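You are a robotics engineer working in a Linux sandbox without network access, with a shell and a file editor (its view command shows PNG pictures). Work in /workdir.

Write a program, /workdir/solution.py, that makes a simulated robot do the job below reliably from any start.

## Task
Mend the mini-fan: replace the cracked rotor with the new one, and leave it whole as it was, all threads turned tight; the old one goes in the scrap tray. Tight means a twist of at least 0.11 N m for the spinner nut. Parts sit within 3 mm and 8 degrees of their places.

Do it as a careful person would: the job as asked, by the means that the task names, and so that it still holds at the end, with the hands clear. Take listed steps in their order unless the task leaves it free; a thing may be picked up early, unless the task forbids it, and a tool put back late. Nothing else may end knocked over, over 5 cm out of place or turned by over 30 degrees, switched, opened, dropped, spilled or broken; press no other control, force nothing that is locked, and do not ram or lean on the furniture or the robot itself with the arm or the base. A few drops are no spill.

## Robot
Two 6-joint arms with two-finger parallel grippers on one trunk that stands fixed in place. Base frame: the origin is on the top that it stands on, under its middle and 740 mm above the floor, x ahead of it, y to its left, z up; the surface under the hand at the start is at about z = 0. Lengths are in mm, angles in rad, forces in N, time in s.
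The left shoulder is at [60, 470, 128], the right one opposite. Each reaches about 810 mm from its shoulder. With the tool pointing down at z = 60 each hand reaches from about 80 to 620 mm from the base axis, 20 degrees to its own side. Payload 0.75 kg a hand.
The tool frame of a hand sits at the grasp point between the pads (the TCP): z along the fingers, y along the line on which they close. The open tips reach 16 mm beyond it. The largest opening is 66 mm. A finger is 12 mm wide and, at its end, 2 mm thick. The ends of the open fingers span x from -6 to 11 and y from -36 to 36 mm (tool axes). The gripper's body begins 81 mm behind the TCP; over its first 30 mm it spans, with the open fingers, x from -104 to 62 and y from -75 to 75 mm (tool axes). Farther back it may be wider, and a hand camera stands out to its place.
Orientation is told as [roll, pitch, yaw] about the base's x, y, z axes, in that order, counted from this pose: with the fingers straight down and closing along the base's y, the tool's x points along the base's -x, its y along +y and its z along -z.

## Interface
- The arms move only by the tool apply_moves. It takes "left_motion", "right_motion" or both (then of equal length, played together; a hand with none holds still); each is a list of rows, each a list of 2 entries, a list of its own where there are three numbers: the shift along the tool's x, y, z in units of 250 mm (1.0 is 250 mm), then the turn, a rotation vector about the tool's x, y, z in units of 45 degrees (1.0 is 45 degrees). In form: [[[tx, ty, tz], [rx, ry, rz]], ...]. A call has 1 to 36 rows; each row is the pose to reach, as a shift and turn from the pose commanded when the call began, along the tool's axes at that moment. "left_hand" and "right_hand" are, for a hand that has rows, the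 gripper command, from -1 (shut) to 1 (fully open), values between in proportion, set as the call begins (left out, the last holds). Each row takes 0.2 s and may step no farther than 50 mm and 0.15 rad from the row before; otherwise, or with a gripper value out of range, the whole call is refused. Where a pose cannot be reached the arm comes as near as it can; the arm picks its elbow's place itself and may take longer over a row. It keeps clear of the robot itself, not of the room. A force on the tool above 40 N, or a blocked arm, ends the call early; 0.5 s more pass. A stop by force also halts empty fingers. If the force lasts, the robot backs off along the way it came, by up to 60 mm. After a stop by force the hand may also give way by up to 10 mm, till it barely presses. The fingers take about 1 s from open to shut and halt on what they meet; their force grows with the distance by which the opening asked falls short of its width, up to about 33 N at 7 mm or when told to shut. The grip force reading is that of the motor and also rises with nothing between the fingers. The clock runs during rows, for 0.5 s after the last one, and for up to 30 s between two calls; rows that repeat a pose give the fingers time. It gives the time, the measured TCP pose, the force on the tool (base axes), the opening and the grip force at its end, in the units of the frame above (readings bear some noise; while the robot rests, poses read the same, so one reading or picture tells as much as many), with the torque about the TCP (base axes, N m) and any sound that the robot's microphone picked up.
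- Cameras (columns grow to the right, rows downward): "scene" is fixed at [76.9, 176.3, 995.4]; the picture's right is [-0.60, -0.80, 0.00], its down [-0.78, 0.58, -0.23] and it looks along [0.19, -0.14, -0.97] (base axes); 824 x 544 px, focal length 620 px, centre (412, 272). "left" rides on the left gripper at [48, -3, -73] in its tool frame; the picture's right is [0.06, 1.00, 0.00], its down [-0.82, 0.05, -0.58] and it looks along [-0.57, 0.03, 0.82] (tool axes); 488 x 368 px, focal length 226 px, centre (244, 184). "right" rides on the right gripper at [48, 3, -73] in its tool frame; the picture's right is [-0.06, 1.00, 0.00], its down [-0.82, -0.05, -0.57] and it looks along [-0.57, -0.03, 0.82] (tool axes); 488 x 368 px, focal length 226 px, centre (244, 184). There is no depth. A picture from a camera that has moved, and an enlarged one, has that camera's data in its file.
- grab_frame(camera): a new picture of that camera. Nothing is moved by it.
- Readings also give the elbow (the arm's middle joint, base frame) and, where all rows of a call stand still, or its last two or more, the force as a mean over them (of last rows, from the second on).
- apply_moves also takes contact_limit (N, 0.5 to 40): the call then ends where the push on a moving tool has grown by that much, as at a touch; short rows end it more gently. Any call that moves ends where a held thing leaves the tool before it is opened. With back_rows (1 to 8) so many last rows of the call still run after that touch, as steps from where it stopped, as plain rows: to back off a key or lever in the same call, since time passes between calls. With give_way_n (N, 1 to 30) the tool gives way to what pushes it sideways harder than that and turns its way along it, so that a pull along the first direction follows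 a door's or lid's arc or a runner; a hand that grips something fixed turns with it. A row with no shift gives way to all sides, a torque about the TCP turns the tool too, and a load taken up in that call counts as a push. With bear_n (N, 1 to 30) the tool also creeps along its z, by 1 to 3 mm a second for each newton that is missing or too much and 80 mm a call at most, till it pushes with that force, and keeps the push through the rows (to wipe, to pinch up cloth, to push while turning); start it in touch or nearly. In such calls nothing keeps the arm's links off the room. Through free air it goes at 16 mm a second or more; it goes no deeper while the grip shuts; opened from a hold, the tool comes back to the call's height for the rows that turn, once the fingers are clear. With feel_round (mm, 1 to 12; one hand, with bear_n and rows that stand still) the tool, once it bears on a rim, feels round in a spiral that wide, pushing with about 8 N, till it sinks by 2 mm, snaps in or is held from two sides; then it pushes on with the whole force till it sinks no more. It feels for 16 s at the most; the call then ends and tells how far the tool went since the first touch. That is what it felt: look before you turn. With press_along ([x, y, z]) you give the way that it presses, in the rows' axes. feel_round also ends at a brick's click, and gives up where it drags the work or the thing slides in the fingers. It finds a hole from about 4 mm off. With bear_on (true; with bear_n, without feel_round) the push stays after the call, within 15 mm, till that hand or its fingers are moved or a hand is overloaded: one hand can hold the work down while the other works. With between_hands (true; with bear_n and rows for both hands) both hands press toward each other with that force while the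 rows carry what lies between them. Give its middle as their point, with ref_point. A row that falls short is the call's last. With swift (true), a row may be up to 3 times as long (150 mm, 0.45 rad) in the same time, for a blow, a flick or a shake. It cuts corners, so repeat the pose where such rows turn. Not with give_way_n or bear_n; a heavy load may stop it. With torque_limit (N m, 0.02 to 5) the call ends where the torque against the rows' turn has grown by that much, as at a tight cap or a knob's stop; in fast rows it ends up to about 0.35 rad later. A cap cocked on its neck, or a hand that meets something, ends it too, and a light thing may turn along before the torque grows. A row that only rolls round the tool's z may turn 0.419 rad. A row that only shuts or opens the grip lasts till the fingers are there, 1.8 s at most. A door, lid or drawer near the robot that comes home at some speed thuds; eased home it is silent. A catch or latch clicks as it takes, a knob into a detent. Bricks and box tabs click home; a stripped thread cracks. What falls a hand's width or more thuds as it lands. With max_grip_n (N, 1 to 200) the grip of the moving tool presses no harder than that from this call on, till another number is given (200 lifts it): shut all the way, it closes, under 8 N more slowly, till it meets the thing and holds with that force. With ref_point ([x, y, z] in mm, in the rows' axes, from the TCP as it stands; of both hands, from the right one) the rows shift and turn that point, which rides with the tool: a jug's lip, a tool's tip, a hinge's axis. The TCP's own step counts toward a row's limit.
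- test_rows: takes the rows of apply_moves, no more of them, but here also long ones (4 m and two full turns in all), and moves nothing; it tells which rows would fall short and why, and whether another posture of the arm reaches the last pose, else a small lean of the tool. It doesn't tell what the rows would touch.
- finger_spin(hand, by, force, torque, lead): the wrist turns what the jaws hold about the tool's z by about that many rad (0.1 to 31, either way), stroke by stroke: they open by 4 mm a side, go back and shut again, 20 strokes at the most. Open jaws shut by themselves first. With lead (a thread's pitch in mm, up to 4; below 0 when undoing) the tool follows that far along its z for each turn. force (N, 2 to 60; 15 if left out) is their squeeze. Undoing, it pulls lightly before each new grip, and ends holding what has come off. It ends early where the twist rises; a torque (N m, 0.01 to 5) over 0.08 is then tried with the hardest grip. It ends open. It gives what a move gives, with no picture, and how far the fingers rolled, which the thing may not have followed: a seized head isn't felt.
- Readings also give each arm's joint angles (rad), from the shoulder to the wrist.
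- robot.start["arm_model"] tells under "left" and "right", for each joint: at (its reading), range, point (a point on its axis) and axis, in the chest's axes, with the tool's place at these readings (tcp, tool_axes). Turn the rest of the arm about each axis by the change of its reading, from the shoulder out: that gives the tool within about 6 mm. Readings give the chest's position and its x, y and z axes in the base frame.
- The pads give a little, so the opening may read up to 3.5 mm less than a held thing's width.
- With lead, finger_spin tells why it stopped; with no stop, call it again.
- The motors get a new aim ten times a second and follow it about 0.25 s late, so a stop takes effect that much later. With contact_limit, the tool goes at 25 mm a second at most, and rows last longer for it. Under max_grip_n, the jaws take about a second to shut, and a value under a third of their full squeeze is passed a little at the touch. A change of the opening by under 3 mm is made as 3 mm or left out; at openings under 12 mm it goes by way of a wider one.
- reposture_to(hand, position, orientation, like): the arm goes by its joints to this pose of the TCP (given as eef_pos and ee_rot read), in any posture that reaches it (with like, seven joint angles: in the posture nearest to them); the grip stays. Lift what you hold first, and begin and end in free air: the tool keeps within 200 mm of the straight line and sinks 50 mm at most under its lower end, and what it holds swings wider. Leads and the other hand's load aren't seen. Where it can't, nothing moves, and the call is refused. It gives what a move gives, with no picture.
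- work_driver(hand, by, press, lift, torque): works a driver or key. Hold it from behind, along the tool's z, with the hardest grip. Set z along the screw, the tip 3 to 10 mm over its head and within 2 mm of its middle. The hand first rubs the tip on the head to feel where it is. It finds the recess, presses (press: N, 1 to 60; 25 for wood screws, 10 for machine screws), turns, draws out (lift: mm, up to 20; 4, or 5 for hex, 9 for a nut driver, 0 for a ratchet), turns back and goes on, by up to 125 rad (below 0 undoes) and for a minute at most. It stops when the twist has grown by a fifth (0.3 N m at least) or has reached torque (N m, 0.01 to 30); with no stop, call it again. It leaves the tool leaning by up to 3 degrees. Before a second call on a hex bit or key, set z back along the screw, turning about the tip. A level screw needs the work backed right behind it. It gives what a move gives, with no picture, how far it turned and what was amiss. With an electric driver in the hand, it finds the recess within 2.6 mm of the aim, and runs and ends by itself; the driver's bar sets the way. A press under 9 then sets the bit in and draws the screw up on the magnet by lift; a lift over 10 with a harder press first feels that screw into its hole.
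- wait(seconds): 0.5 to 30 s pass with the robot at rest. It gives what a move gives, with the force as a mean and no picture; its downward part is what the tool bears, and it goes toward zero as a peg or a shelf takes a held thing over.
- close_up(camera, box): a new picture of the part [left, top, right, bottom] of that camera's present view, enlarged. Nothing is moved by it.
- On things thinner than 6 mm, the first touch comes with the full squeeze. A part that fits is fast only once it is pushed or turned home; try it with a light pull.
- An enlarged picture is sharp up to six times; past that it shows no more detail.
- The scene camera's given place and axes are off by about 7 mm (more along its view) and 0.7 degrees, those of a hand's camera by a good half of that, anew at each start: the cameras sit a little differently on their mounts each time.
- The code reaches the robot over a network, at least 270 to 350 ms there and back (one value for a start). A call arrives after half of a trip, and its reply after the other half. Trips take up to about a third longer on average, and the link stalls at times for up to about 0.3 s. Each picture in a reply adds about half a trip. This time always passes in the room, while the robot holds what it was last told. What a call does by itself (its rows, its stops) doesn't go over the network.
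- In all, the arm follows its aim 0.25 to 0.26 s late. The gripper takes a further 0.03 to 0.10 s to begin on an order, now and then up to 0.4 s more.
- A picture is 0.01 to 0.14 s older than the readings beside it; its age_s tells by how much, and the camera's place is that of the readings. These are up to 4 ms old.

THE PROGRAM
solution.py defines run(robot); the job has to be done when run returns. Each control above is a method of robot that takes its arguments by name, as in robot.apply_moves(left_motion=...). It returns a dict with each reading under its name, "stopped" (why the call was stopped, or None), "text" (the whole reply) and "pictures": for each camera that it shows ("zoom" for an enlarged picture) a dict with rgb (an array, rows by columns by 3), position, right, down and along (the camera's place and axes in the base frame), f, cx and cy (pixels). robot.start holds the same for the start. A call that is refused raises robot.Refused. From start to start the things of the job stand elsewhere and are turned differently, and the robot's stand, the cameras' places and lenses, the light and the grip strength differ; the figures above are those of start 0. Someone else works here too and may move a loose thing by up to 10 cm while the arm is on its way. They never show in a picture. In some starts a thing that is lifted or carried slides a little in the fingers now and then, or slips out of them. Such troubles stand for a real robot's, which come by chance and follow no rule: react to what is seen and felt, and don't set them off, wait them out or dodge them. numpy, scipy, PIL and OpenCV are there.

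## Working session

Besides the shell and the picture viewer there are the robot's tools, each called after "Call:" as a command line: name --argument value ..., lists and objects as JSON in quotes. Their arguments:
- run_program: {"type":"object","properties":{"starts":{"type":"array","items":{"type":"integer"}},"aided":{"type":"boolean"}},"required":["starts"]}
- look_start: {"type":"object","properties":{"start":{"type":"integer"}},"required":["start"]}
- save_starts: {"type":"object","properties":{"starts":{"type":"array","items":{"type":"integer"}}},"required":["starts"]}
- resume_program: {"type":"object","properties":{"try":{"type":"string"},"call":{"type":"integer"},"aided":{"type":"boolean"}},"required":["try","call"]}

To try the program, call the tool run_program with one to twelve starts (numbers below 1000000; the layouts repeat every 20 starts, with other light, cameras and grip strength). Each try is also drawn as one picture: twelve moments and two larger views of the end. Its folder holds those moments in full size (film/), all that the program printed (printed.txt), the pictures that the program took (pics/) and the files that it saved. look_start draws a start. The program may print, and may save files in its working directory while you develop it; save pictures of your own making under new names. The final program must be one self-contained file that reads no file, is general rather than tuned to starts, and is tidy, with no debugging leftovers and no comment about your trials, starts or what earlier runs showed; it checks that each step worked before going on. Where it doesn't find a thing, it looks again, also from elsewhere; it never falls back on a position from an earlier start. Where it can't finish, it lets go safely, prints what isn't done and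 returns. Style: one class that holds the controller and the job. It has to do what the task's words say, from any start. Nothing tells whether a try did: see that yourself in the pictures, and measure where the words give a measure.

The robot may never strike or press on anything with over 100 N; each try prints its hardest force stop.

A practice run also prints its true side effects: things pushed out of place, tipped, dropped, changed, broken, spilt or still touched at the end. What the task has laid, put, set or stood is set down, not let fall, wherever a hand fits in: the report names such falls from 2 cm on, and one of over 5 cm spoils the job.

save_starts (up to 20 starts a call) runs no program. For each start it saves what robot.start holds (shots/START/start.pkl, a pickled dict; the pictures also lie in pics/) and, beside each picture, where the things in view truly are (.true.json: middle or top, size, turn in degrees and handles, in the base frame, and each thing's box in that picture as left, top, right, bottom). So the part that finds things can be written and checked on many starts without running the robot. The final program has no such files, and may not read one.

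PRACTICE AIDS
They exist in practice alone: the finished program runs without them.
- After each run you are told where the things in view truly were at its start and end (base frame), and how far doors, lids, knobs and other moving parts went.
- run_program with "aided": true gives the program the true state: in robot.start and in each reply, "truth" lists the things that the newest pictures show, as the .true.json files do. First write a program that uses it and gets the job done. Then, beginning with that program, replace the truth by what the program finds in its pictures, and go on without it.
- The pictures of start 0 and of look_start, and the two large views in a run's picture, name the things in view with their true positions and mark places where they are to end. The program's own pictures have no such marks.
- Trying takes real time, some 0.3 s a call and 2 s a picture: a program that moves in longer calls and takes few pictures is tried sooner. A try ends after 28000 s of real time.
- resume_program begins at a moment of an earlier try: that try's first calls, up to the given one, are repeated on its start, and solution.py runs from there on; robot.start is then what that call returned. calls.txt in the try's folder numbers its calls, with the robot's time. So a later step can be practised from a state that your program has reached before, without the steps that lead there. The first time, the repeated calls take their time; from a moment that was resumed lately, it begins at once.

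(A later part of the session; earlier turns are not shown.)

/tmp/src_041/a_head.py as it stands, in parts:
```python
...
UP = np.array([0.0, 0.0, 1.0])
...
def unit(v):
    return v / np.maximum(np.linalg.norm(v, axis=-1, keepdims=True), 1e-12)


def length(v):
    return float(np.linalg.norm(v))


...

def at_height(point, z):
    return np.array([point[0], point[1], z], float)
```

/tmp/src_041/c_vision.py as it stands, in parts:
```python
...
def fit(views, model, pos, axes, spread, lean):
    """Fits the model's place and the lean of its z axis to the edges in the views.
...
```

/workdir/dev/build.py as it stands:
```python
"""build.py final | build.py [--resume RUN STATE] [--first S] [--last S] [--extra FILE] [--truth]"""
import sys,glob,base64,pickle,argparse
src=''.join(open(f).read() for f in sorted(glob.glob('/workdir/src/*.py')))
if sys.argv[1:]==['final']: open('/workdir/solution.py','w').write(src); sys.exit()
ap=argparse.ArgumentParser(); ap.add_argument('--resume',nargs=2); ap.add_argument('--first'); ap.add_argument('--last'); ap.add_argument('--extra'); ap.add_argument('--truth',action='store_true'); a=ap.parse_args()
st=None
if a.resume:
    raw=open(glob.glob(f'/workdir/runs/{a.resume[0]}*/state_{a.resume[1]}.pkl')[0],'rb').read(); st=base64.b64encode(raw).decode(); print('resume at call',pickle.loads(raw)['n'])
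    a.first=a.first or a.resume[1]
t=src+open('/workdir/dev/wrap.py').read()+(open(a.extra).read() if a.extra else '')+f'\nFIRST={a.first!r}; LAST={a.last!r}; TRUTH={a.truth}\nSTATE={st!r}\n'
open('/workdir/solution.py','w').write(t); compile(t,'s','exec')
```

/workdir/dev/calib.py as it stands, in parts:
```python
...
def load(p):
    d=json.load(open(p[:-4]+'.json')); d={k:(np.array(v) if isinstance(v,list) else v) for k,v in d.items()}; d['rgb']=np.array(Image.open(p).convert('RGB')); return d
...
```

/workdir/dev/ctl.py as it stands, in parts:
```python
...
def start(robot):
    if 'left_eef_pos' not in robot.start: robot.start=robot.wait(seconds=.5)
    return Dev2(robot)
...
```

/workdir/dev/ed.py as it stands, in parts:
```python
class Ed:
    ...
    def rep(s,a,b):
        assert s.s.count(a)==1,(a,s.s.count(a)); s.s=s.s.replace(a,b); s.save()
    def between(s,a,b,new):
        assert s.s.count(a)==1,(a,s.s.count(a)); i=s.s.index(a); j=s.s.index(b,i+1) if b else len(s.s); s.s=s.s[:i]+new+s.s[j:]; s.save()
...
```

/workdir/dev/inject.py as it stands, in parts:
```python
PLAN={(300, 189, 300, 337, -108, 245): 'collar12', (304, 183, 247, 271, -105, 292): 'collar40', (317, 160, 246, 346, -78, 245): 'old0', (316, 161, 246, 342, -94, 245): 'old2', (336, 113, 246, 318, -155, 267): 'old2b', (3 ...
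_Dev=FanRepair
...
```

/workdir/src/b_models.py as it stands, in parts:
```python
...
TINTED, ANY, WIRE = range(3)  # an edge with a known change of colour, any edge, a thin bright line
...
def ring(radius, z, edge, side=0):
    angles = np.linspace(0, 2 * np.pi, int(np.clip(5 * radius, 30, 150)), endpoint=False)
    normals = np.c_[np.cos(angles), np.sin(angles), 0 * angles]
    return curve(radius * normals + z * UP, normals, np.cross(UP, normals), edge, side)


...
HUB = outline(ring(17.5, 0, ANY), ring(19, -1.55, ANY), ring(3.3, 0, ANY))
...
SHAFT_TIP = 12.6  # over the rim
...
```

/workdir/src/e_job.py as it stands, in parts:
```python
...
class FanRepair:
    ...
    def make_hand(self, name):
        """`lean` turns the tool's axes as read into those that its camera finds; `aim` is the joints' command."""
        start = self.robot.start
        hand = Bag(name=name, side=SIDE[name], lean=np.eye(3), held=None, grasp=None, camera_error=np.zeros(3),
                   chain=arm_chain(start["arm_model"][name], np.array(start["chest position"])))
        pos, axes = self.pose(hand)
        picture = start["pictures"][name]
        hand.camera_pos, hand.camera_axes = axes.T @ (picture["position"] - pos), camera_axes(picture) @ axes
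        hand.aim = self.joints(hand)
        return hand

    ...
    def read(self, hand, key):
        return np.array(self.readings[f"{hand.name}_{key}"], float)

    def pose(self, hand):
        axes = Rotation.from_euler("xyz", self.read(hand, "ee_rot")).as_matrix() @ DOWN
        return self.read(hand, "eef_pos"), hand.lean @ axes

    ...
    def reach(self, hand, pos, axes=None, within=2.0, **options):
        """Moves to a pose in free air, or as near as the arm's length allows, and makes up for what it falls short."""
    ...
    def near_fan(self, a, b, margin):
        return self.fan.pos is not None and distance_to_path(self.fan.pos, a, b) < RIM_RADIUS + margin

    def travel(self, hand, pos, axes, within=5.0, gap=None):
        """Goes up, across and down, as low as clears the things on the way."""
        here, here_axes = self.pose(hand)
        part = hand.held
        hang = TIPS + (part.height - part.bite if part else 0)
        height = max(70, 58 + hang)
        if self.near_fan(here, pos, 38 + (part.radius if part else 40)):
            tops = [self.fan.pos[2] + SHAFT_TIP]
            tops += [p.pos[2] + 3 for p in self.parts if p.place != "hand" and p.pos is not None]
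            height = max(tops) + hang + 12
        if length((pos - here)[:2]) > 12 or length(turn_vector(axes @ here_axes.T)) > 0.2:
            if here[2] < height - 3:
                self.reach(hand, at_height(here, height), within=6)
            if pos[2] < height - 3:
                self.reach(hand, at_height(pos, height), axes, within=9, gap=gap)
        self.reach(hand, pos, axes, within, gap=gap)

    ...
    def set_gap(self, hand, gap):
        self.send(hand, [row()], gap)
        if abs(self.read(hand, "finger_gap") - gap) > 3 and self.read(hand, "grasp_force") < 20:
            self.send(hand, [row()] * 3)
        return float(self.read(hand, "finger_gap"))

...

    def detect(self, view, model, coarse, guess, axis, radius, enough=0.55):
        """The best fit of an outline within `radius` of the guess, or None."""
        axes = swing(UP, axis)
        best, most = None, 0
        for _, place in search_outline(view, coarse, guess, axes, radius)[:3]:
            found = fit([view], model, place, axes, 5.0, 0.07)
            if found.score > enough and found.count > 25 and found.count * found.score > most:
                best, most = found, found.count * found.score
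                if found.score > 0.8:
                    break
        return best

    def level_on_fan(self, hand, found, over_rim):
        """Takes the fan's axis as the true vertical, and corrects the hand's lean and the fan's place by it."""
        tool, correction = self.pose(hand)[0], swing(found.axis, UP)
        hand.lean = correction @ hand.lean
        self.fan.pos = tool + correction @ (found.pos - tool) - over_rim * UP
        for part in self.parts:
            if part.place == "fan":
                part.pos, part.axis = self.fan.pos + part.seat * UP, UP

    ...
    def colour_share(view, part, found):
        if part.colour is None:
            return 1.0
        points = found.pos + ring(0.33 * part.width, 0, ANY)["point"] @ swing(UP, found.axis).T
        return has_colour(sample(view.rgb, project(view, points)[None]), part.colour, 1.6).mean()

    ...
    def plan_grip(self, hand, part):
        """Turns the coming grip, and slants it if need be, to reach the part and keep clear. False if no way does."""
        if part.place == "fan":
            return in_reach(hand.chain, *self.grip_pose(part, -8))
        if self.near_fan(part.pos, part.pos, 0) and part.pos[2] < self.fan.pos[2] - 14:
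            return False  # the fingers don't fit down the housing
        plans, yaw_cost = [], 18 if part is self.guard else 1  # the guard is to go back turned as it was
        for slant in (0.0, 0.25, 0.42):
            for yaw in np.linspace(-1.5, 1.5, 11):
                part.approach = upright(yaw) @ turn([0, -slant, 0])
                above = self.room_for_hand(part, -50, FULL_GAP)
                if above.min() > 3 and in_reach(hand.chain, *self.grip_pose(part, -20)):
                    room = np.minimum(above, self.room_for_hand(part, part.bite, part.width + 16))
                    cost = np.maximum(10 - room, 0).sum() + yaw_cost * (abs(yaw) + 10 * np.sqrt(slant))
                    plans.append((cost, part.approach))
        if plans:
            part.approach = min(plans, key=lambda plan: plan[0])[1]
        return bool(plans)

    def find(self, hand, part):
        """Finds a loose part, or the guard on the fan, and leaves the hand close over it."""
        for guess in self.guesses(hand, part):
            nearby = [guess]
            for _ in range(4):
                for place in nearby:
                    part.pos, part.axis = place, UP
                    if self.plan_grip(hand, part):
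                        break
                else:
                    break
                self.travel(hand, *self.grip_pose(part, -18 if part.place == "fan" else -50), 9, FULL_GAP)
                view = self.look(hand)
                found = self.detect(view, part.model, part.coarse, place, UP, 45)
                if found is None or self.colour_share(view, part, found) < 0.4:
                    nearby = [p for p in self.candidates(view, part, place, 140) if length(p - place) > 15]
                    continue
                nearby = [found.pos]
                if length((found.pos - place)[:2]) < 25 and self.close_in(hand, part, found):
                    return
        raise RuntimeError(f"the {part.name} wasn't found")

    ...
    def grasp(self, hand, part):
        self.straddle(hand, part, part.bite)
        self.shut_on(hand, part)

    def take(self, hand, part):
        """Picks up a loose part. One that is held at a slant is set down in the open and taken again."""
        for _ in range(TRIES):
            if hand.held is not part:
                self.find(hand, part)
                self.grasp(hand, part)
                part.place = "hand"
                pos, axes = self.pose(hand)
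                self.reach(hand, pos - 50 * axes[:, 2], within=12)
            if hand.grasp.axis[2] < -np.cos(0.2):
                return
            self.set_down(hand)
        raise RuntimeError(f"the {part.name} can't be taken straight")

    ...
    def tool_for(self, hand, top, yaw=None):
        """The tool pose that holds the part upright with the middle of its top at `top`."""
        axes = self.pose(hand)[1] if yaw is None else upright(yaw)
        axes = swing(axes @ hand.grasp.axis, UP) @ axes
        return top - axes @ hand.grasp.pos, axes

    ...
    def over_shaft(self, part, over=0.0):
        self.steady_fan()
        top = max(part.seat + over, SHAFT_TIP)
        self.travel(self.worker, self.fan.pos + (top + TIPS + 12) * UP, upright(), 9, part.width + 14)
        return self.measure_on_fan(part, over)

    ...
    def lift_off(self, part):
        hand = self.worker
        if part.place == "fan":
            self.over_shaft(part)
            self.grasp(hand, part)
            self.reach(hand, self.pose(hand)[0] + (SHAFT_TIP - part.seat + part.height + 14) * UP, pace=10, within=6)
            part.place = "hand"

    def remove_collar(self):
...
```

View /tmp/v.png

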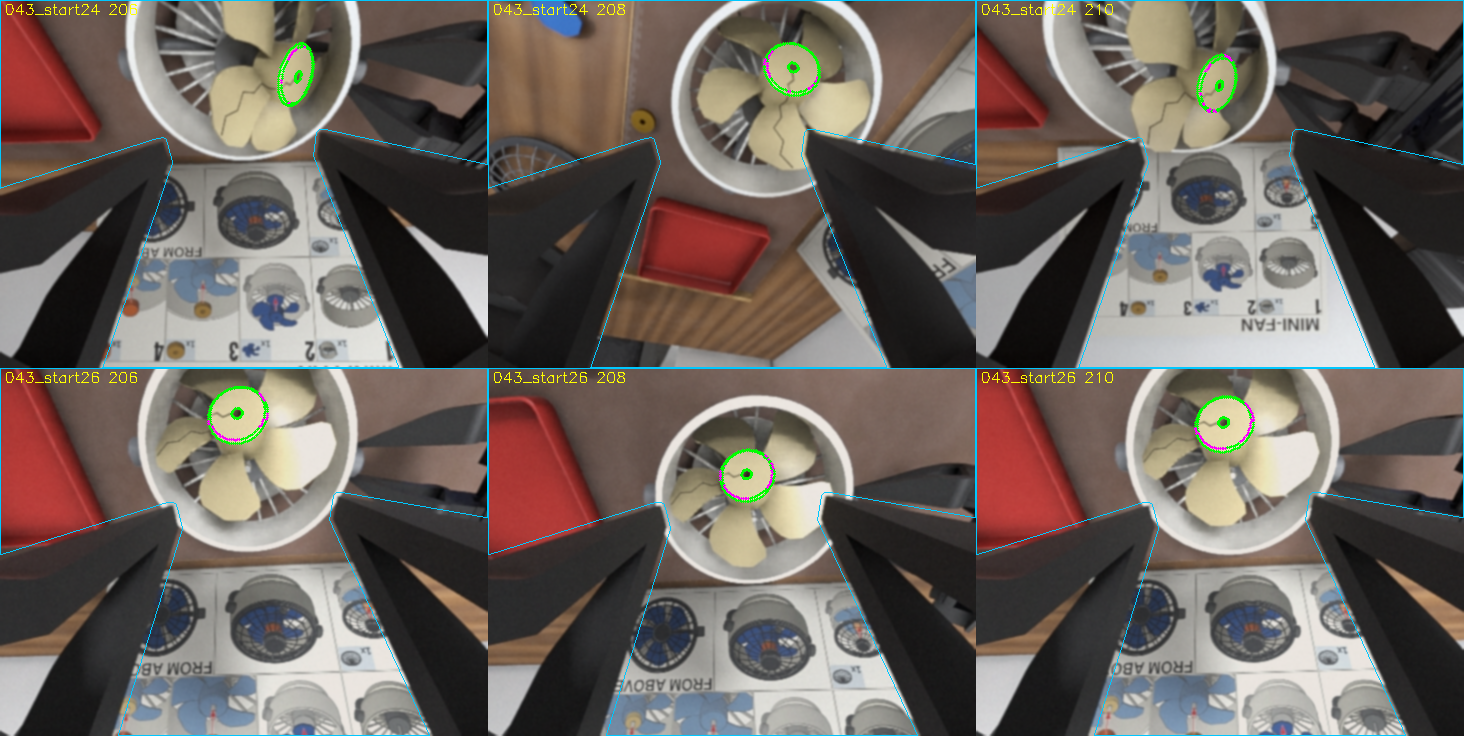

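```bash
cd /workdir; rm -rf /tmp/src_043; cp -r src /tmp/src_043; cat > /tmp/e.py <<'E'
exec(open('/workdir/dev/ed.py').read()); e=Ed('e_job.py')
e.rep('''            tops += [p.pos[2] + 3 for p in self.parts if p.place != "hand" and p.pos is not None]
''','''            tops += [p.pos[2] + 3 + p.radius * sine_of_lean(p.axis)
                     for p in self.parts if p.place != "hand" and p.pos is not None]
''')
e.rep('''radius, enough=0.55):''','''radius, enough=0.55, lean=0.07):''')
e.rep('''fit([view], model, place, axes, 5.0, 0.07)''','''fit([view], model, place, axes, 5.0, lean)''')
e.rep('''    def level_on_fan(self''','''    def detect_part(self, view, part, place):
        """A part that lies level near a place, or None.

        A rotor that fell on the fan may also be back on the shaft, or lean outward from the shaft's tip.
        """
        seen = [self.detect(view, part.model, part.coarse, place, UP, 45)]
        if part.model is HUB and self.near_fan(place, place, 0):
            seen.append(self.detect(view, HUB, HUB, self.fan.pos + part.seat * UP, UP, 10))
            seen += [self.detect(view, HUB, HUB, self.fan.pos + 35 * out + 4 * UP, unit(UP + out), 25, 0.7, 0.2)
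                     for out in ring(1, 0, ANY)["normal"][::3]]
        seen = [found for found in seen if found and self.colour_share(view, part, found) >= 0.4]
        return max(seen, key=lambda found: found.score, default=None)

    def level_on_fan(self''')
e.rep('''                found = self.detect(view, part.model, part.coarse, place, UP, 45)
                if found is None or self.colour_share(view, part, found) < 0.4:
                    nearby''','''                found = self.detect_part(view, part, place)
                if found is None:
                    nearby''')
e.rep('''        for slant in (0.0, 0.25, 0.42):
''','''        for slant in (0.0, 0.25, 0.42) + ((-0.25, -0.42) if sine_of_lean(part.axis) > 0.3 else ()):
''')
e.rep('''10 * np.sqrt(slant))''','''10 * np.sqrt(abs(slant)))''')
e.rep('''                pos, axes = self.pose(hand)
                self.reach(hand, pos - 50 * axes[:, 2], within=12)
''','''                lift = 50 + part.radius * sine_of_lean(part.axis)
                self.reach(hand, self.pose(hand)[0] - lift * part.approach[:, 2], within=12)
''')
e.rep('''            self.reach(hand, self.pose(hand)[0] + (SHAFT_TIP - part.seat + part.height + 14) * UP, pace=10, within=6)
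            part.place = "hand"
''','''            part.place = "hand"
            self.reach(hand, self.pose(hand)[0] + (SHAFT_TIP - part.seat + part.height + 14) * UP, pace=10, within=6)
''')
e=Ed('a_head.py')
e.rep('''def at_height(''','''def sine_of_lean(axis):
    return length(axis[:2])


def at_height(''')
E
cat dev/ed.py; python3 /tmp/e.py; diff -r /tmp/src_043 src | head -80
```

```text
class Ed:
    def __init__(s,f): s.p='/workdir/src/'+f; s.s=open(s.p).read()
    def rep(s,a,b):
        assert s.s.count(a)==1,(a,s.s.count(a)); s.s=s.s.replace(a,b); s.save()
    def between(s,a,b,new):
        assert s.s.count(a)==1,(a,s.s.count(a)); i=s.s.index(a); j=s.s.index(b,i+1) if b else len(s.s); s.s=s.s[:i]+new+s.s[j:]; s.save()
    def save(s): open(s.p,'w').write(s.s)
diff -r /tmp/src_043/a_head.py src/a_head.py
41a42,45
> def sine_of_lean(axis):
>     return length(axis[:2])
> 
> 
diff -r /tmp/src_043/e_job.py src/e_job.py
148c148,149
<             tops += [p.pos[2] + 3 for p in self.parts if p.place != "hand" and p.pos is not None]
---
>             tops += [p.pos[2] + 3 + p.radius * sine_of_lean(p.axis)
>                      for p in self.parts if p.place != "hand" and p.pos is not None]
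217c218
<     def detect(self, view, model, coarse, guess, axis, radius, enough=0.55):
---
>     def detect(self, view, model, coarse, guess, axis, radius, enough=0.55, lean=0.07):
222c223
<             found = fit([view], model, place, axes, 5.0, 0.07)
---
>             found = fit([view], model, place, axes, 5.0, lean)
228a230,242
>     def detect_part(self, view, part, place):
>         """A part that lies level near a place, or None.
> 
>         A rotor that fell on the fan may also be back on the shaft, or lean outward from the shaft's tip.
>         """
>         seen = [self.detect(view, part.model, part.coarse, place, UP, 45)]
>         if part.model is HUB and self.near_fan(place, place, 0):
>             seen.append(self.detect(view, HUB, HUB, self.fan.pos + part.seat * UP, UP, 10))
>             seen += [self.detect(view, HUB, HUB, self.fan.pos + 35 * out + 4 * UP, unit(UP + out), 25, 0.7, 0.2)
>                      for out in ring(1, 0, ANY)["normal"][::3]]
>         seen = [found for found in seen if found and self.colour_share(view, part, found) >= 0.4]
>         return max(seen, key=lambda found: found.score, default=None)
> 
346c360
<         for slant in (0.0, 0.25, 0.42):
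---
>         for slant in (0.0, 0.25, 0.42) + ((-0.25, -0.42) if sine_of_lean(part.axis) > 0.3 else ()):
352c366
<                     cost = np.maximum(10 - room, 0).sum() + yaw_cost * (abs(yaw) + 10 * np.sqrt(slant))
---
>                     cost = np.maximum(10 - room, 0).sum() + yaw_cost * (abs(yaw) + 10 * np.sqrt(abs(slant)))
371,372c385,386
<                 found = self.detect(view, part.model, part.coarse, place, UP, 45)
<                 if found is None or self.colour_share(view, part, found) < 0.4:
---
>                 found = self.detect_part(view, part, place)
>                 if found is None:
495,496c509,510
<                 pos, axes = self.pose(hand)
<                 self.reach(hand, pos - 50 * axes[:, 2], within=12)
---
>                 lift = 50 + part.radius * sine_of_lean(part.axis)
>                 self.reach(hand, self.pose(hand)[0] - lift * part.approach[:, 2], within=12)
761d774
<             self.reach(hand, self.pose(hand)[0] + (SHAFT_TIP - part.seat + part.height + 14) * UP, pace=10, within=6)
762a776
>             self.reach(hand, self.pose(hand)[0] + (SHAFT_TIP - part.seat + part.height + 14) * UP, pace=10, within=6)
```

```bash
cd /workdir; cat > /tmp/e.py <<'E'
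exec(open('/workdir/dev/ed.py').read()); e=Ed('e_job.py')
e.between('    def detect_part(self','    def level_on_fan','''    def detect_part(self, view, part, place):
        """A part that lies level near a place, or None.

        One that fell on the fan may also be back on its seat, and a rotor may lean outward from the shaft's tip.
        """
        seen = [self.detect(view, part.model, part.coarse, place, UP, 45)]
        if part.place == "loose" and self.near_fan(place, place, 0):
            seen.append(self.detect(view, part.model, part.coarse, self.fan.pos + part.seat * UP, UP, 10))
            if part.model is HUB:
                seen += [self.detect(view, HUB, HUB, self.fan.pos + 35 * out + 4 * UP, unit(UP + out), 25, 0.7, 0.2)
                         for out in ring(1, 0, ANY)["normal"][::3]]
        seen = [found for found in seen if found and self.colour_share(view, part, found) >= 0.4]
        return max(seen, key=lambda found: found.score, default=None)

''')
E
python3 /tmp/e.py
for s in 22 23 24 25 26 28 38; do echo -n "$s: "; head -1 runs/043_start$s/printed.txt; done; for d in runs/042_*; do echo -n "$d: "; head -1 $d/printed.txt; done; ls shots | tr '\n' ' '
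```

```text
22: case old0
23: case old2
24: case old2b
25: case collar12
26: case old3
28: case collar40
38: case old0b
runs/042_start20: case fanA
runs/042_start21: case fanB
runs/042_start22: case old8
runs/042_start23: case old20
runs/042_start25: case collar12
runs/042_start28: case collar40
runs/042_start30: case nut40
runs/042_start31: case collar12b
runs/042_start33: case new25
runs/042_start34: case guard30
0 1 10 11 12 13 14 15 16 17 18 19 2 20 21 22 23 24 25 26 27 28 29 3 30 31 32 33 34 35 36 37 38 39 4 40 41 42 43 44 45 46 47 48 49 5 50 51 52 53 54 55 56 57 58 59 6 6476 7 8 9 
```

```bash
cd /workdir; cat > /tmp/mk.py <<'E'
import pickle,numpy as np
cases={22:('old',(0,0)),23:('old',(2,-2)),24:('old',(1,-1.5)),25:('collar',(0,0)),26:('old',(-2,-2)),28:('old',(2.5,1.5)),38:('old',(-1,3)),29:('old',(-2,2.5)),27:('new',(2.5,-2)),31:('new',(-2,2.5)),32:('old',(-3,-1)),33:('early',(0,0))}
P={}
for s,c in cases.items():
    st=pickle.load(open(f'/workdir/shots/{s}/start.pkl','rb')); P[tuple(int(round(v)) for v in np.r_[st['left_eef_pos'],st['right_eef_pos']])]=c
open('/workdir/dev/inject2.py','w').write(f'\nPLAN={P!r}\n'+'''_Dev=FanRepair
class FanRepair(_Dev):
    def __init__(self,robot):
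        _Dev.__init__(self,robot); p=np.r_[robot.start['left_eef_pos'],robot.start['right_eef_pos']]
        self.case,self.shift=PLAN[min(PLAN,key=lambda k:np.abs(p-k).sum())]; _print('case',self.case,self.shift)
    def drop(self):
        h=self.worker; self.case=''; pos=self.pose(h)[0]
        self.reach(h,pos+[*self.shift,0],within=3); part=h.held; h.held=None; self.set_gap(h,part.width+14); h.held=part; self.set_gap(h,0)
    def lift_off(self,part):
        if self.case=='early' and part is self.old:
            self.over_shaft(part); self.grasp(self.worker,part); part.place='hand'; self.reach(self.worker,self.pose(self.worker)[0]+12*UP,pace=10,within=6); self.drop()
        _Dev.lift_off(self,part)
        if {'old':self.old,'collar':self.collar}.get(self.case) is part: self.drop()
    def line_up(self,entry):
        h=self.worker
        if self.case=='new' and h.held is self.new:
            self.travel(h,*self.tool_for(h,self.fan.pos+(entry+12)*UP,0.0)); self.drop()
        _Dev.line_up(self,entry)
''')
E
python3 /tmp/mk.py; python3 dev/build.py --last fit_collar --truth --extra dev/inject2.py
```

```text
(no output)
```

Call:
run_program --starts '[22,23,24,25,26,27,28,29,31,32,33,38]' --aided true

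```text
start 22: the program ran to its end; ended at 415 s after 221 calls; force stops 0; side effects: fan body is still touched; picture: runs/044_start22/film.png
truly, at the start (base frame, mm): new rotor middle [309.0, 248.0, 20.0], turned 34.0 degrees; brass collar middle [355.0, 40.0, 92.0], turned -90.0 degrees; spinner nut middle [355.0, 40.0, 104.0], turned -90.0 degrees; fan guard middle [355.0, 40.0, 110.0], turned -90.0 degrees; cracked rotor middle [358.0, 40.0, 76.0], turned -90.0 degrees; scrap tray top [355.0, -225.0, 12.0], turned -90.0 degrees; mini-fan middle [355.0, 40.0, 57.0], turned -90.0 degrees; brown project board middle [355.0, 30.0, 11.0], turned -90.0 degrees; scrap tray middle [355.0, -225.0, 22.0], turned -90.0 degrees; leaflet middle [619.0, 17.0, 133.0], turned -90.0 degrees
truly, at the end (base frame, mm): new rotor middle [354.0, 42.0, 76.0], turned 38.0 degrees; brass collar middle [356.0, 39.0, 92.0], turned -110.0 degrees; spinner nut middle [238.0, 168.0, 16.0], turned -158.0 degrees; fan guard middle [118.0, 241.0, 21.0], turned -92.0 degrees; cracked rotor middle [129.0, -32.0, 12.0], turned -95.0 degrees; scrap tray top [356.0, -224.0, 12.0], turned -90.0 degrees; mini-fan middle [356.0, 39.0, 57.0], turned -92.0 degrees; brown project board middle [356.0, 31.0, 11.0], turned -90.0 degrees; scrap tray middle [356.0, -224.0, 22.0], turned -90.0 degrees; leaflet middle [619.0, 17.0, 133.0], turned -90.0 degrees
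case old (0, 0)
!!!!  the cracked rotor left the fingers @ remove_old_rotor:1221 lift_off:1521 drop:1516 set_gap:598 send:512
The fan is mended, and the cracked rotor lies in the scrap tray.

start 23: the program ran to its end; ended at 455 s after 236 calls; force stops 0; side effects: fan body is still touched; picture: runs/044_start23/film.png
truly, at the start (base frame, mm): new rotor middle [399.0, 274.0, 20.0], turned 93.0 degrees; brass collar middle [355.0, 40.0, 92.0], turned -90.0 degrees; spinner nut middle [355.0, 40.0, 104.0], turned -90.0 degrees; fan guard middle [355.0, 40.0, 110.0], turned -90.0 degrees; cracked rotor middle [358.0, 40.0, 76.0], turned -90.0 degrees; scrap tray top [355.0, -225.0, 12.0], turned -90.0 degrees; mini-fan middle [355.0, 40.0, 57.0], turned -90.0 degrees; scrap tray middle [355.0, -225.0, 22.0], turned -90.0 degrees; brown project board middle [355.0, 30.0, 11.0], turned -90.0 degrees; leaflet middle [615.0, 30.0, 133.0], turned -90.0 degrees
truly, at the end (base frame, mm): new rotor middle [349.0, 39.0, 76.0], turned 91.0 degrees; brass collar middle [353.0, 39.0, 92.0], turned -98.0 degrees; spinner nut middle [234.0, 170.0, 16.0], turned 142.0 degrees; fan guard middle [113.0, 241.0, 21.0], turned -87.0 degrees; cracked rotor middle [127.0, -24.0, 12.0], turned -77.0 degrees; scrap tray top [355.0, -224.0, 12.0], turned -90.0 degrees; mini-fan middle [353.0, 39.0, 57.0], turned -87.0 degrees; brown project board middle [355.0, 31.0, 11.0], turned -90.0 degrees; scrap tray middle [355.0, -224.0, 22.0], turned -90.0 degrees; leaflet middle [615.0, 30.0, 133.0], turned -90.0 degrees
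case old (2, -2)
!!!!  the cracked rotor left the fingers @ remove_old_rotor:1221 lift_off:1521 drop:1516 set_gap:598 send:512
!!!!  the cracked rotor left the fingers @ remove_old_rotor:1222 park:1007 take:947 reach:559 move:540 send:512
The fan is mended, and the cracked rotor lies in the scrap tray.

start 24: the program ran to its end; ended at 461 s after 246 calls; force stops 0; side effects: fan body is still touched; picture: runs/044_start24/film.png
truly, at the start (base frame, mm): new rotor middle [400.0, 211.0, 20.0], turned -84.0 degrees; brass collar middle [355.0, -10.0, 92.0], turned -90.0 degrees; spinner nut middle [355.0, -10.0, 104.0], turned -90.0 degrees; fan guard middle [355.0, -10.0, 110.0], turned -90.0 degrees; cracked rotor middle [358.0, -10.0, 76.0], turned -90.0 degrees; scrap tray top [355.0, -275.0, 12.0], turned -90.0 degrees; mini-fan middle [355.0, -10.0, 57.0], turned -90.0 degrees; brown project board middle [355.0, -20.0, 11.0], turned -90.0 degrees; scrap tray middle [355.0, -275.0, 22.0], turned -90.0 degrees; leaflet middle [615.0, -20.0, 133.0], turned -90.0 degrees
truly, at the end (base frame, mm): new rotor middle [356.0, -6.0, 76.0], turned -84.0 degrees; brass collar middle [353.0, -6.0, 92.0], turned -94.0 degrees; spinner nut middle [234.0, -139.0, 16.0], turned -123.0 degrees; fan guard middle [115.0, -227.0, 21.0], turned -90.0 degrees; cracked rotor middle [358.0, -275.0, 24.0], turned -79.0 degrees; scrap tray top [355.0, -276.0, 12.0], turned -90.0 degrees; mini-fan middle [353.0, -6.0, 57.0], turned -95.0 degrees; brown project board middle [355.0, -21.0, 11.0], turned -90.0 degrees; leaflet middle [615.0, -20.0, 133.0], turned -90.0 degrees; scrap tray middle [355.0, -276.0, 22.0], turned -90.0 degrees
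case old (1, -1.5)
!!!!  the cracked rotor left the fingers @ remove_old_rotor:1226 lift_off:1521 drop:1516 set_gap:598 send:512
The fan is mended, and the cracked rotor lies in the scrap tray.

start 25: the program ran to its end; ended at 385 s after 213 calls; force stops 0; side effects: fan body is still touched; picture: runs/044_start25/film.png
truly, at the start (base frame, mm): new rotor middle [274.0, 268.0, 20.0], turned 120.0 degrees; brass collar middle [305.0, 40.0, 92.0], turned -90.0 degrees; spinner nut middle [305.0, 40.0, 104.0], turned -90.0 degrees; fan guard middle [305.0, 40.0, 110.0], turned -90.0 degrees; cracked rotor middle [308.0, 40.0, 76.0], turned -90.0 degrees; scrap tray top [305.0, -225.0, 12.0], turned -90.0 degrees; mini-fan middle [305.0, 40.0, 57.0], turned -90.0 degrees; scrap tray middle [305.0, -225.0, 22.0], turned -90.0 degrees; brown project board middle [305.0, 30.0, 11.0], turned -90.0 degrees; leaflet middle [568.0, 16.0, 133.0], turned -90.0 degrees
truly, at the end (base frame, mm): new rotor middle [301.0, 40.0, 76.0], turned 118.0 degrees; brass collar middle [304.0, 41.0, 92.0], turned -93.0 degrees; spinner nut middle [183.0, 172.0, 16.0], turned -140.0 degrees; fan guard middle [64.0, 242.0, 21.0], turned -89.0 degrees; cracked rotor middle [80.0, -99.0, 12.0], turned -93.0 degrees; scrap tray top [306.0, -224.0, 12.0], turned -90.0 degrees; mini-fan middle [304.0, 41.0, 57.0], turned -91.0 degrees; brown project board middle [306.0, 31.0, 11.0], turned -90.0 degrees; scrap tray middle [306.0, -224.0, 22.0], turned -90.0 degrees; leaflet middle [568.0, 16.0, 133.0], turned -90.0 degrees
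case collar (0, 0)
!!!!  the collar left the fingers @ remove_collar:1216 lift_off:1521 drop:1516 set_gap:598 send:512
The fan is mended, and the cracked rotor lies in the scrap tray.

start 26: the program ran to its end; ended at 492 s after 254 calls; force stops 0; side effects: fan body is still touched; picture: runs/044_start26/film.png
truly, at the start (base frame, mm): new rotor middle [335.0, 219.0, 20.0], turned -135.0 degrees; brass collar middle [305.0, -10.0, 92.0], turned -90.0 degrees; spinner nut middle [305.0, -10.0, 104.0], turned -90.0 degrees; fan guard middle [305.0, -10.0, 110.0], turned -90.0 degrees; cracked rotor middle [308.0, -10.0, 76.0], turned -90.0 degrees; scrap tray top [305.0, -275.0, 12.0], turned -90.0 degrees; mini-fan middle [305.0, -10.0, 57.0], turned -90.0 degrees; scrap tray middle [305.0, -275.0, 22.0], turned -90.0 degrees; brown project board middle [305.0, -20.0, 11.0], turned -90.0 degrees; leaflet middle [564.0, -10.0, 133.0], turned -90.0 degrees
truly, at the end (base frame, mm): new rotor middle [307.0, -11.0, 76.0], turned -151.0 degrees; brass collar middle [306.0, -8.0, 92.0], turned -90.0 degrees; spinner nut middle [184.0, -138.0, 16.0], turned 177.0 degrees; fan guard middle [62.0, -221.0, 21.0], turned -90.0 degrees; cracked rotor middle [304.0, -276.0, 24.0], turned -166.0 degrees; scrap tray top [305.0, -276.0, 12.0], turned -90.0 degrees; mini-fan middle [306.0, -8.0, 57.0], turned -92.0 degrees; brown project board middle [305.0, -21.0, 11.0], turned -90.0 degrees; leaflet middle [564.0, -10.0, 133.0], turned -90.0 degrees; scrap tray middle [305.0, -276.0, 22.0], turned -90.0 degrees
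case old (-2, -2)
!!!!  the cracked rotor left the fingers @ remove_old_rotor:1226 lift_off:1521 drop:1516 set_gap:598 send:512
The fan is mended, and the cracked rotor lies in the scrap tray.

start 27: the program ran to its end; ended at 435 s after 237 calls; force stops 0; side effects: fan body is still touched; picture: runs/044_start27/film.png
truly, at the start (base frame, mm): new rotor middle [320.0, 324.0, 20.0], turned 103.0 degrees; brass collar middle [355.0, 140.0, 92.0], turned -90.0 degrees; spinner nut middle [355.0, 140.0, 104.0], turned -90.0 degrees; fan guard middle [355.0, 140.0, 110.0], turned -90.0 degrees; cracked rotor middle [358.0, 140.0, 76.0], turned -90.0 degrees; scrap tray top [355.0, -125.0, 12.0], turned -90.0 degrees; scrap tray middle [355.0, -125.0, 22.0], turned -90.0 degrees; mini-fan middle [355.0, 140.0, 57.0], turned -90.0 degrees; brown project board middle [355.0, 130.0, 11.0], turned -90.0 degrees; leaflet middle [615.0, 130.0, 133.0], turned -90.0 degrees
truly, at the end (base frame, mm): new rotor middle [351.0, 137.0, 76.0], turned 149.0 degrees; brass collar middle [353.0, 139.0, 92.0], turned -92.0 degrees; spinner nut middle [234.0, 268.0, 16.0], turned 130.0 degrees; fan guard middle [112.0, 275.0, 21.0], turned -89.0 degrees; cracked rotor middle [128.0, -33.0, 12.0], turned -93.0 degrees; scrap tray top [356.0, -124.0, 12.0], turned -90.0 degrees; mini-fan middle [353.0, 139.0, 57.0], turned -89.0 degrees; brown project board middle [356.0, 131.0, 11.0], turned -90.0 degrees; scrap tray middle [356.0, -124.0, 22.0], turned -90.0 degrees; leaflet middle [615.0, 130.0, 133.0], turned -90.0 degrees
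case new (2.5, -2)
!!!!  the new rotor left the fingers @ fit_new_rotor:1270 slide_on:1258 enter_shaft:1154 line_up:1525 drop:1516 set_gap:598 send:512
The fan is mended, and the cracked rotor lies in the scrap tray.

start 28: the program ran to its end; ended at 406 s after 215 calls; force stops 0; side effects: fan body is still touched; picture: runs/044_start28/film.png
truly, at the start (base frame, mm): new rotor middle [358.0, 265.0, 20.0], turned -53.0 degrees; brass collar middle [355.0, 40.0, 92.0], turned -90.0 degrees; spinner nut middle [355.0, 40.0, 104.0], turned -90.0 degrees; fan guard middle [355.0, 40.0, 110.0], turned -90.0 degrees; cracked rotor middle [358.0, 40.0, 76.0], turned -90.0 degrees; scrap tray top [355.0, -225.0, 12.0], turned -90.0 degrees; mini-fan middle [355.0, 40.0, 57.0], turned -90.0 degrees; brown project board middle [355.0, 30.0, 11.0], turned -90.0 degrees; scrap tray middle [355.0, -225.0, 22.0], turned -90.0 degrees; leaflet middle [615.0, 30.0, 133.0], turned -90.0 degrees
truly, at the end (base frame, mm): new rotor middle [355.0, 42.0, 76.0], turned -54.0 degrees; brass collar middle [352.0, 40.0, 92.0], turned -66.0 degrees; spinner nut middle [234.0, 170.0, 16.0], turned 162.0 degrees; fan guard middle [117.0, 246.0, 21.0], turned -89.0 degrees; cracked rotor middle [132.0, -24.0, 12.0], turned -66.0 degrees; scrap tray top [356.0, -224.0, 12.0], turned -90.0 degrees; mini-fan middle [352.0, 40.0, 57.0], turned -89.0 degrees; brown project board middle [356.0, 31.0, 11.0], turned -90.0 degrees; scrap tray middle [356.0, -224.0, 22.0], turned -90.0 degrees; leaflet middle [615.0, 30.0, 133.0], turned -90.0 degrees
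case old (2.5, 1.5)
!!!!  the cracked rotor left the fingers @ remove_old_rotor:1221 lift_off:1521 drop:1516 set_gap:598 send:512
The fan is mended, and the cracked rotor lies in the scrap tray.

start 29: the program ran to its end; ended at 529 s after 275 calls; force stops 0; side effects: fan body is still touched; picture: runs/044_start29/film.png
truly, at the start (base frame, mm): new rotor middle [333.0, 249.0, 20.0], turned -46.0 degrees; brass collar middle [305.0, -10.0, 92.0], turned -90.0 degrees; spinner nut middle [305.0, -10.0, 104.0], turned -90.0 degrees; fan guard middle [305.0, -10.0, 110.0], turned -90.0 degrees; cracked rotor middle [308.0, -10.0, 76.0], turned -90.0 degrees; scrap tray top [305.0, -275.0, 12.0], turned -90.0 degrees; mini-fan middle [305.0, -10.0, 57.0], turned -90.0 degrees; brown project board middle [305.0, -20.0, 11.0], turned -90.0 degrees; scrap tray middle [305.0, -275.0, 22.0], turned -90.0 degrees; leaflet middle [567.0, -37.0, 133.0], turned -89.0 degrees
truly, at the end (base frame, mm): new rotor middle [305.0, -7.0, 76.0], turned -46.0 degrees; brass collar middle [303.0, -9.0, 92.0], turned 176.0 degrees; spinner nut middle [186.0, -136.0, 16.0], turned 164.0 degrees; fan guard middle [66.0, -222.0, 21.0], turned -90.0 degrees; cracked rotor middle [306.0, -274.0, 24.0], turned -85.0 degrees; mini-fan middle [303.0, -9.0, 57.0], turned -93.0 degrees; brown project board middle [306.0, -21.0, 11.0], turned -90.0 degrees; leaflet middle [567.0, -37.0, 133.0], turned -89.0 degrees; scrap tray middle [306.0, -276.0, 22.0], turned -90.0 degrees
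case old (-2, 2.5)
!!!!  the cracked rotor left the fingers @ remove_old_rotor:1226 lift_off:1521 drop:1516 set_gap:598 send:512
The fan is mended, and the cracked rotor lies in the scrap tray.

start 31: the program ran to its end; ended at 496 s after 257 calls; force stops 0; side effects: fan body is still touched; picture: runs/044_start31/film.png
truly, at the start (base frame, mm): new rotor middle [331.0, 186.0, 20.0], turned 23.0 degrees; brass collar middle [355.0, -10.0, 92.0], turned -90.0 degrees; spinner nut middle [355.0, -10.0, 104.0], turned -90.0 degrees; fan guard middle [355.0, -10.0, 110.0], turned -90.0 degrees; cracked rotor middle [358.0, -10.0, 76.0], turned -90.0 degrees; scrap tray top [355.0, -275.0, 12.0], turned -90.0 degrees; mini-fan middle [355.0, -10.0, 57.0], turned -90.0 degrees; scrap tray middle [355.0, -275.0, 22.0], turned -90.0 degrees; brown project board middle [355.0, -20.0, 11.0], turned -90.0 degrees; leaflet middle [622.0, 3.0, 133.0], turned -90.0 degrees
truly, at the end (base frame, mm): new rotor middle [348.0, -8.0, 76.0], turned 66.0 degrees; brass collar middle [351.0, -10.0, 92.0], turned -113.0 degrees; spinner nut middle [238.0, -135.0, 16.0], turned -143.0 degrees; fan guard middle [116.0, -228.0, 21.0], turned -93.0 degrees; cracked rotor middle [359.0, -277.0, 24.0], turned -94.0 degrees; scrap tray top [356.0, -276.0, 12.0], turned -90.0 degrees; mini-fan middle [351.0, -10.0, 57.0], turned -93.0 degrees; brown project board middle [356.0, -21.0, 11.0], turned -90.0 degrees; leaflet middle [622.0, 3.0, 133.0], turned -90.0 degrees; scrap tray middle [356.0, -276.0, 22.0], turned -90.0 degrees
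case new (-2, 2.5)
!!!!  the new rotor left the fingers @ fit_new_rotor:1270 slide_on:1258 enter_shaft:1154 line_up:1525 drop:1516 set_gap:598 send:512
The fan is mended, and the cracked rotor lies in the scrap tray.

start 32: the program ran to its end; ended at 409 s after 219 calls; force stops 0; side effects: fan body is still touched; picture: runs/044_start32/film.png
truly, at the start (base frame, mm): new rotor middle [378.0, 257.0, 20.0], turned -104.0 degrees; brass collar middle [355.0, 40.0, 92.0], turned -90.0 degrees; spinner nut middle [355.0, 40.0, 104.0], turned -90.0 degrees; fan guard middle [355.0, 40.0, 110.0], turned -90.0 degrees; cracked rotor middle [358.0, 40.0, 76.0], turned -90.0 degrees; scrap tray top [355.0, -225.0, 12.0], turned -90.0 degrees; mini-fan middle [355.0, 40.0, 57.0], turned -90.0 degrees; scrap tray middle [355.0, -225.0, 22.0], turned -90.0 degrees; brown project board middle [355.0, 30.0, 11.0], turned -90.0 degrees; leaflet middle [620.0, 29.0, 133.0], turned -89.0 degrees; teal t-shirt middle [358.0, 623.0, 44.0], its own corners (two of the hem, then the upper outer ends) [[350.0, 717.0, 4.0], [377.0, 613.0, 2.0], [229.0, 704.0, 12.0], [417.0, 692.0, 1.0]], the middle of its top edge [326.0, 513.0, 4.0], 12% lying open
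truly, at the end (base frame, mm): new rotor middle [361.0, 39.0, 76.0], turned -102.0 degrees; brass collar middle [358.0, 41.0, 92.0], turned -92.0 degrees; spinner nut middle [235.0, 166.0, 16.0], turned -175.0 degrees; fan guard middle [116.0, 238.0, 21.0], turned -90.0 degrees; cracked rotor middle [126.0, -36.0, 12.0], turned -110.0 degrees; mini-fan middle [358.0, 40.0, 57.0], turned -92.0 degrees; brown project board middle [356.0, 31.0, 11.0], turned -90.0 degrees; scrap tray middle [356.0, -224.0, 22.0], turned -90.0 degrees; leaflet middle [620.0, 29.0, 133.0], turned -89.0 degrees
case old (-3, -1)
!!!!  the cracked rotor left the fingers @ remove_old_rotor:1221 lift_off:1521 drop:1516 set_gap:598 send:512
The fan is mended, and the cracked rotor lies in the scrap tray.

start 33: the program ran to its end; ended at 401 s after 216 calls; force stops 0; side effects: fan body is still touched; picture: runs/044_start33/film.png
truly, at the start (base frame, mm): new rotor middle [360.0, 269.0, 20.0], turned 120.0 degrees; brass collar middle [355.0, 40.0, 92.0], turned -90.0 degrees; spinner nut middle [355.0, 40.0, 104.0], turned -90.0 degrees; fan guard middle [355.0, 40.0, 110.0], turned -90.0 degrees; cracked rotor middle [358.0, 40.0, 76.0], turned -90.0 degrees; scrap tray top [355.0, -225.0, 12.0], turned -90.0 degrees; mini-fan middle [355.0, 40.0, 57.0], turned -90.0 degrees; brown project board middle [355.0, 30.0, 11.0], turned -90.0 degrees; scrap tray middle [355.0, -225.0, 22.0], turned -90.0 degrees; leaflet middle [618.0, 47.0, 133.0], turned -89.0 degrees
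truly, at the end (base frame, mm): new rotor middle [346.0, 37.0, 76.0], turned 119.0 degrees; brass collar middle [350.0, 39.0, 92.0], turned -117.0 degrees; spinner nut middle [232.0, 169.0, 16.0], turned -173.0 degrees; fan guard middle [113.0, 237.0, 21.0], turned -89.0 degrees; cracked rotor middle [130.0, -35.0, 12.0], turned -84.0 degrees; scrap tray top [355.0, -224.0, 12.0], turned -90.0 degrees; mini-fan middle [350.0, 39.0, 57.0], turned -84.0 degrees; brown project board middle [355.0, 31.0, 11.0], turned -90.0 degrees; scrap tray middle [355.0, -224.0, 22.0], turned -90.0 degrees; leaflet middle [618.0, 47.0, 133.0], turned -89.0 degrees
case early (0, 0)
!!!!  the cracked rotor left the fingers @ remove_old_rotor:1221 lift_off:1519 drop:1516 set_gap:598 send:512
The fan is mended, and the cracked rotor lies in the scrap tray.

start 38: the program ran to its end; ended at 467 s after 236 calls; force stops 0; side effects: fan body is still touched; picture: runs/044_start38/film.png
truly, at the start (base frame, mm): new rotor middle [511.0, 439.0, 18.0], turned -16.0 degrees; spinner nut middle [355.0, 140.0, 104.0], turned -90.0 degrees; fan guard middle [355.0, 140.0, 110.0], turned -90.0 degrees; cracked rotor middle [358.0, 140.0, 76.0], turned -90.0 degrees; scrap tray top [355.0, -125.0, 12.0], turned -90.0 degrees; scrap tray middle [355.0, -125.0, 22.0], turned -90.0 degrees; mini-fan middle [355.0, 140.0, 57.0], turned -90.0 degrees; brown project board middle [355.0, 130.0, 11.0], turned -90.0 degrees; teal t-shirt middle [358.0, 723.0, 44.0], its own corners (two of the hem, then the upper outer ends) [[350.0, 817.0, 4.0], [377.0, 713.0, 2.0], [229.0, 804.0, 12.0], [417.0, 792.0, 1.0]], the middle of its top edge [326.0, 613.0, 4.0], 12% lying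 open; leaflet middle [615.0, 130.0, 133.0], turned -90.0 degrees
truly, at the end (base frame, mm): new rotor middle [357.0, 143.0, 76.0], turned 11.0 degrees; brass collar middle [357.0, 140.0, 92.0], turned -92.0 degrees; spinner nut middle [232.0, 269.0, 16.0], turned 179.0 degrees; fan guard middle [108.0, 275.0, 21.0], turned -91.0 degrees; cracked rotor middle [124.0, -36.0, 12.0], turned -33.0 degrees; scrap tray top [356.0, -123.0, 12.0], turned -90.0 degrees; mini-fan middle [357.0, 140.0, 57.0], turned -92.0 degrees; brown project board middle [356.0, 131.0, 11.0], turned -90.0 degrees; scrap tray middle [356.0, -123.0, 22.0], turned -90.0 degrees; leaflet middle [615.0, 130.0, 133.0], turned -90.0 degrees
case old (-1, 3)
!!!!  the cracked rotor left the fingers @ remove_old_rotor:1221 lift_off:1521 drop:1516 set_gap:598 send:512
The fan is mended, and the cracked rotor lies in the scrap tray.
```

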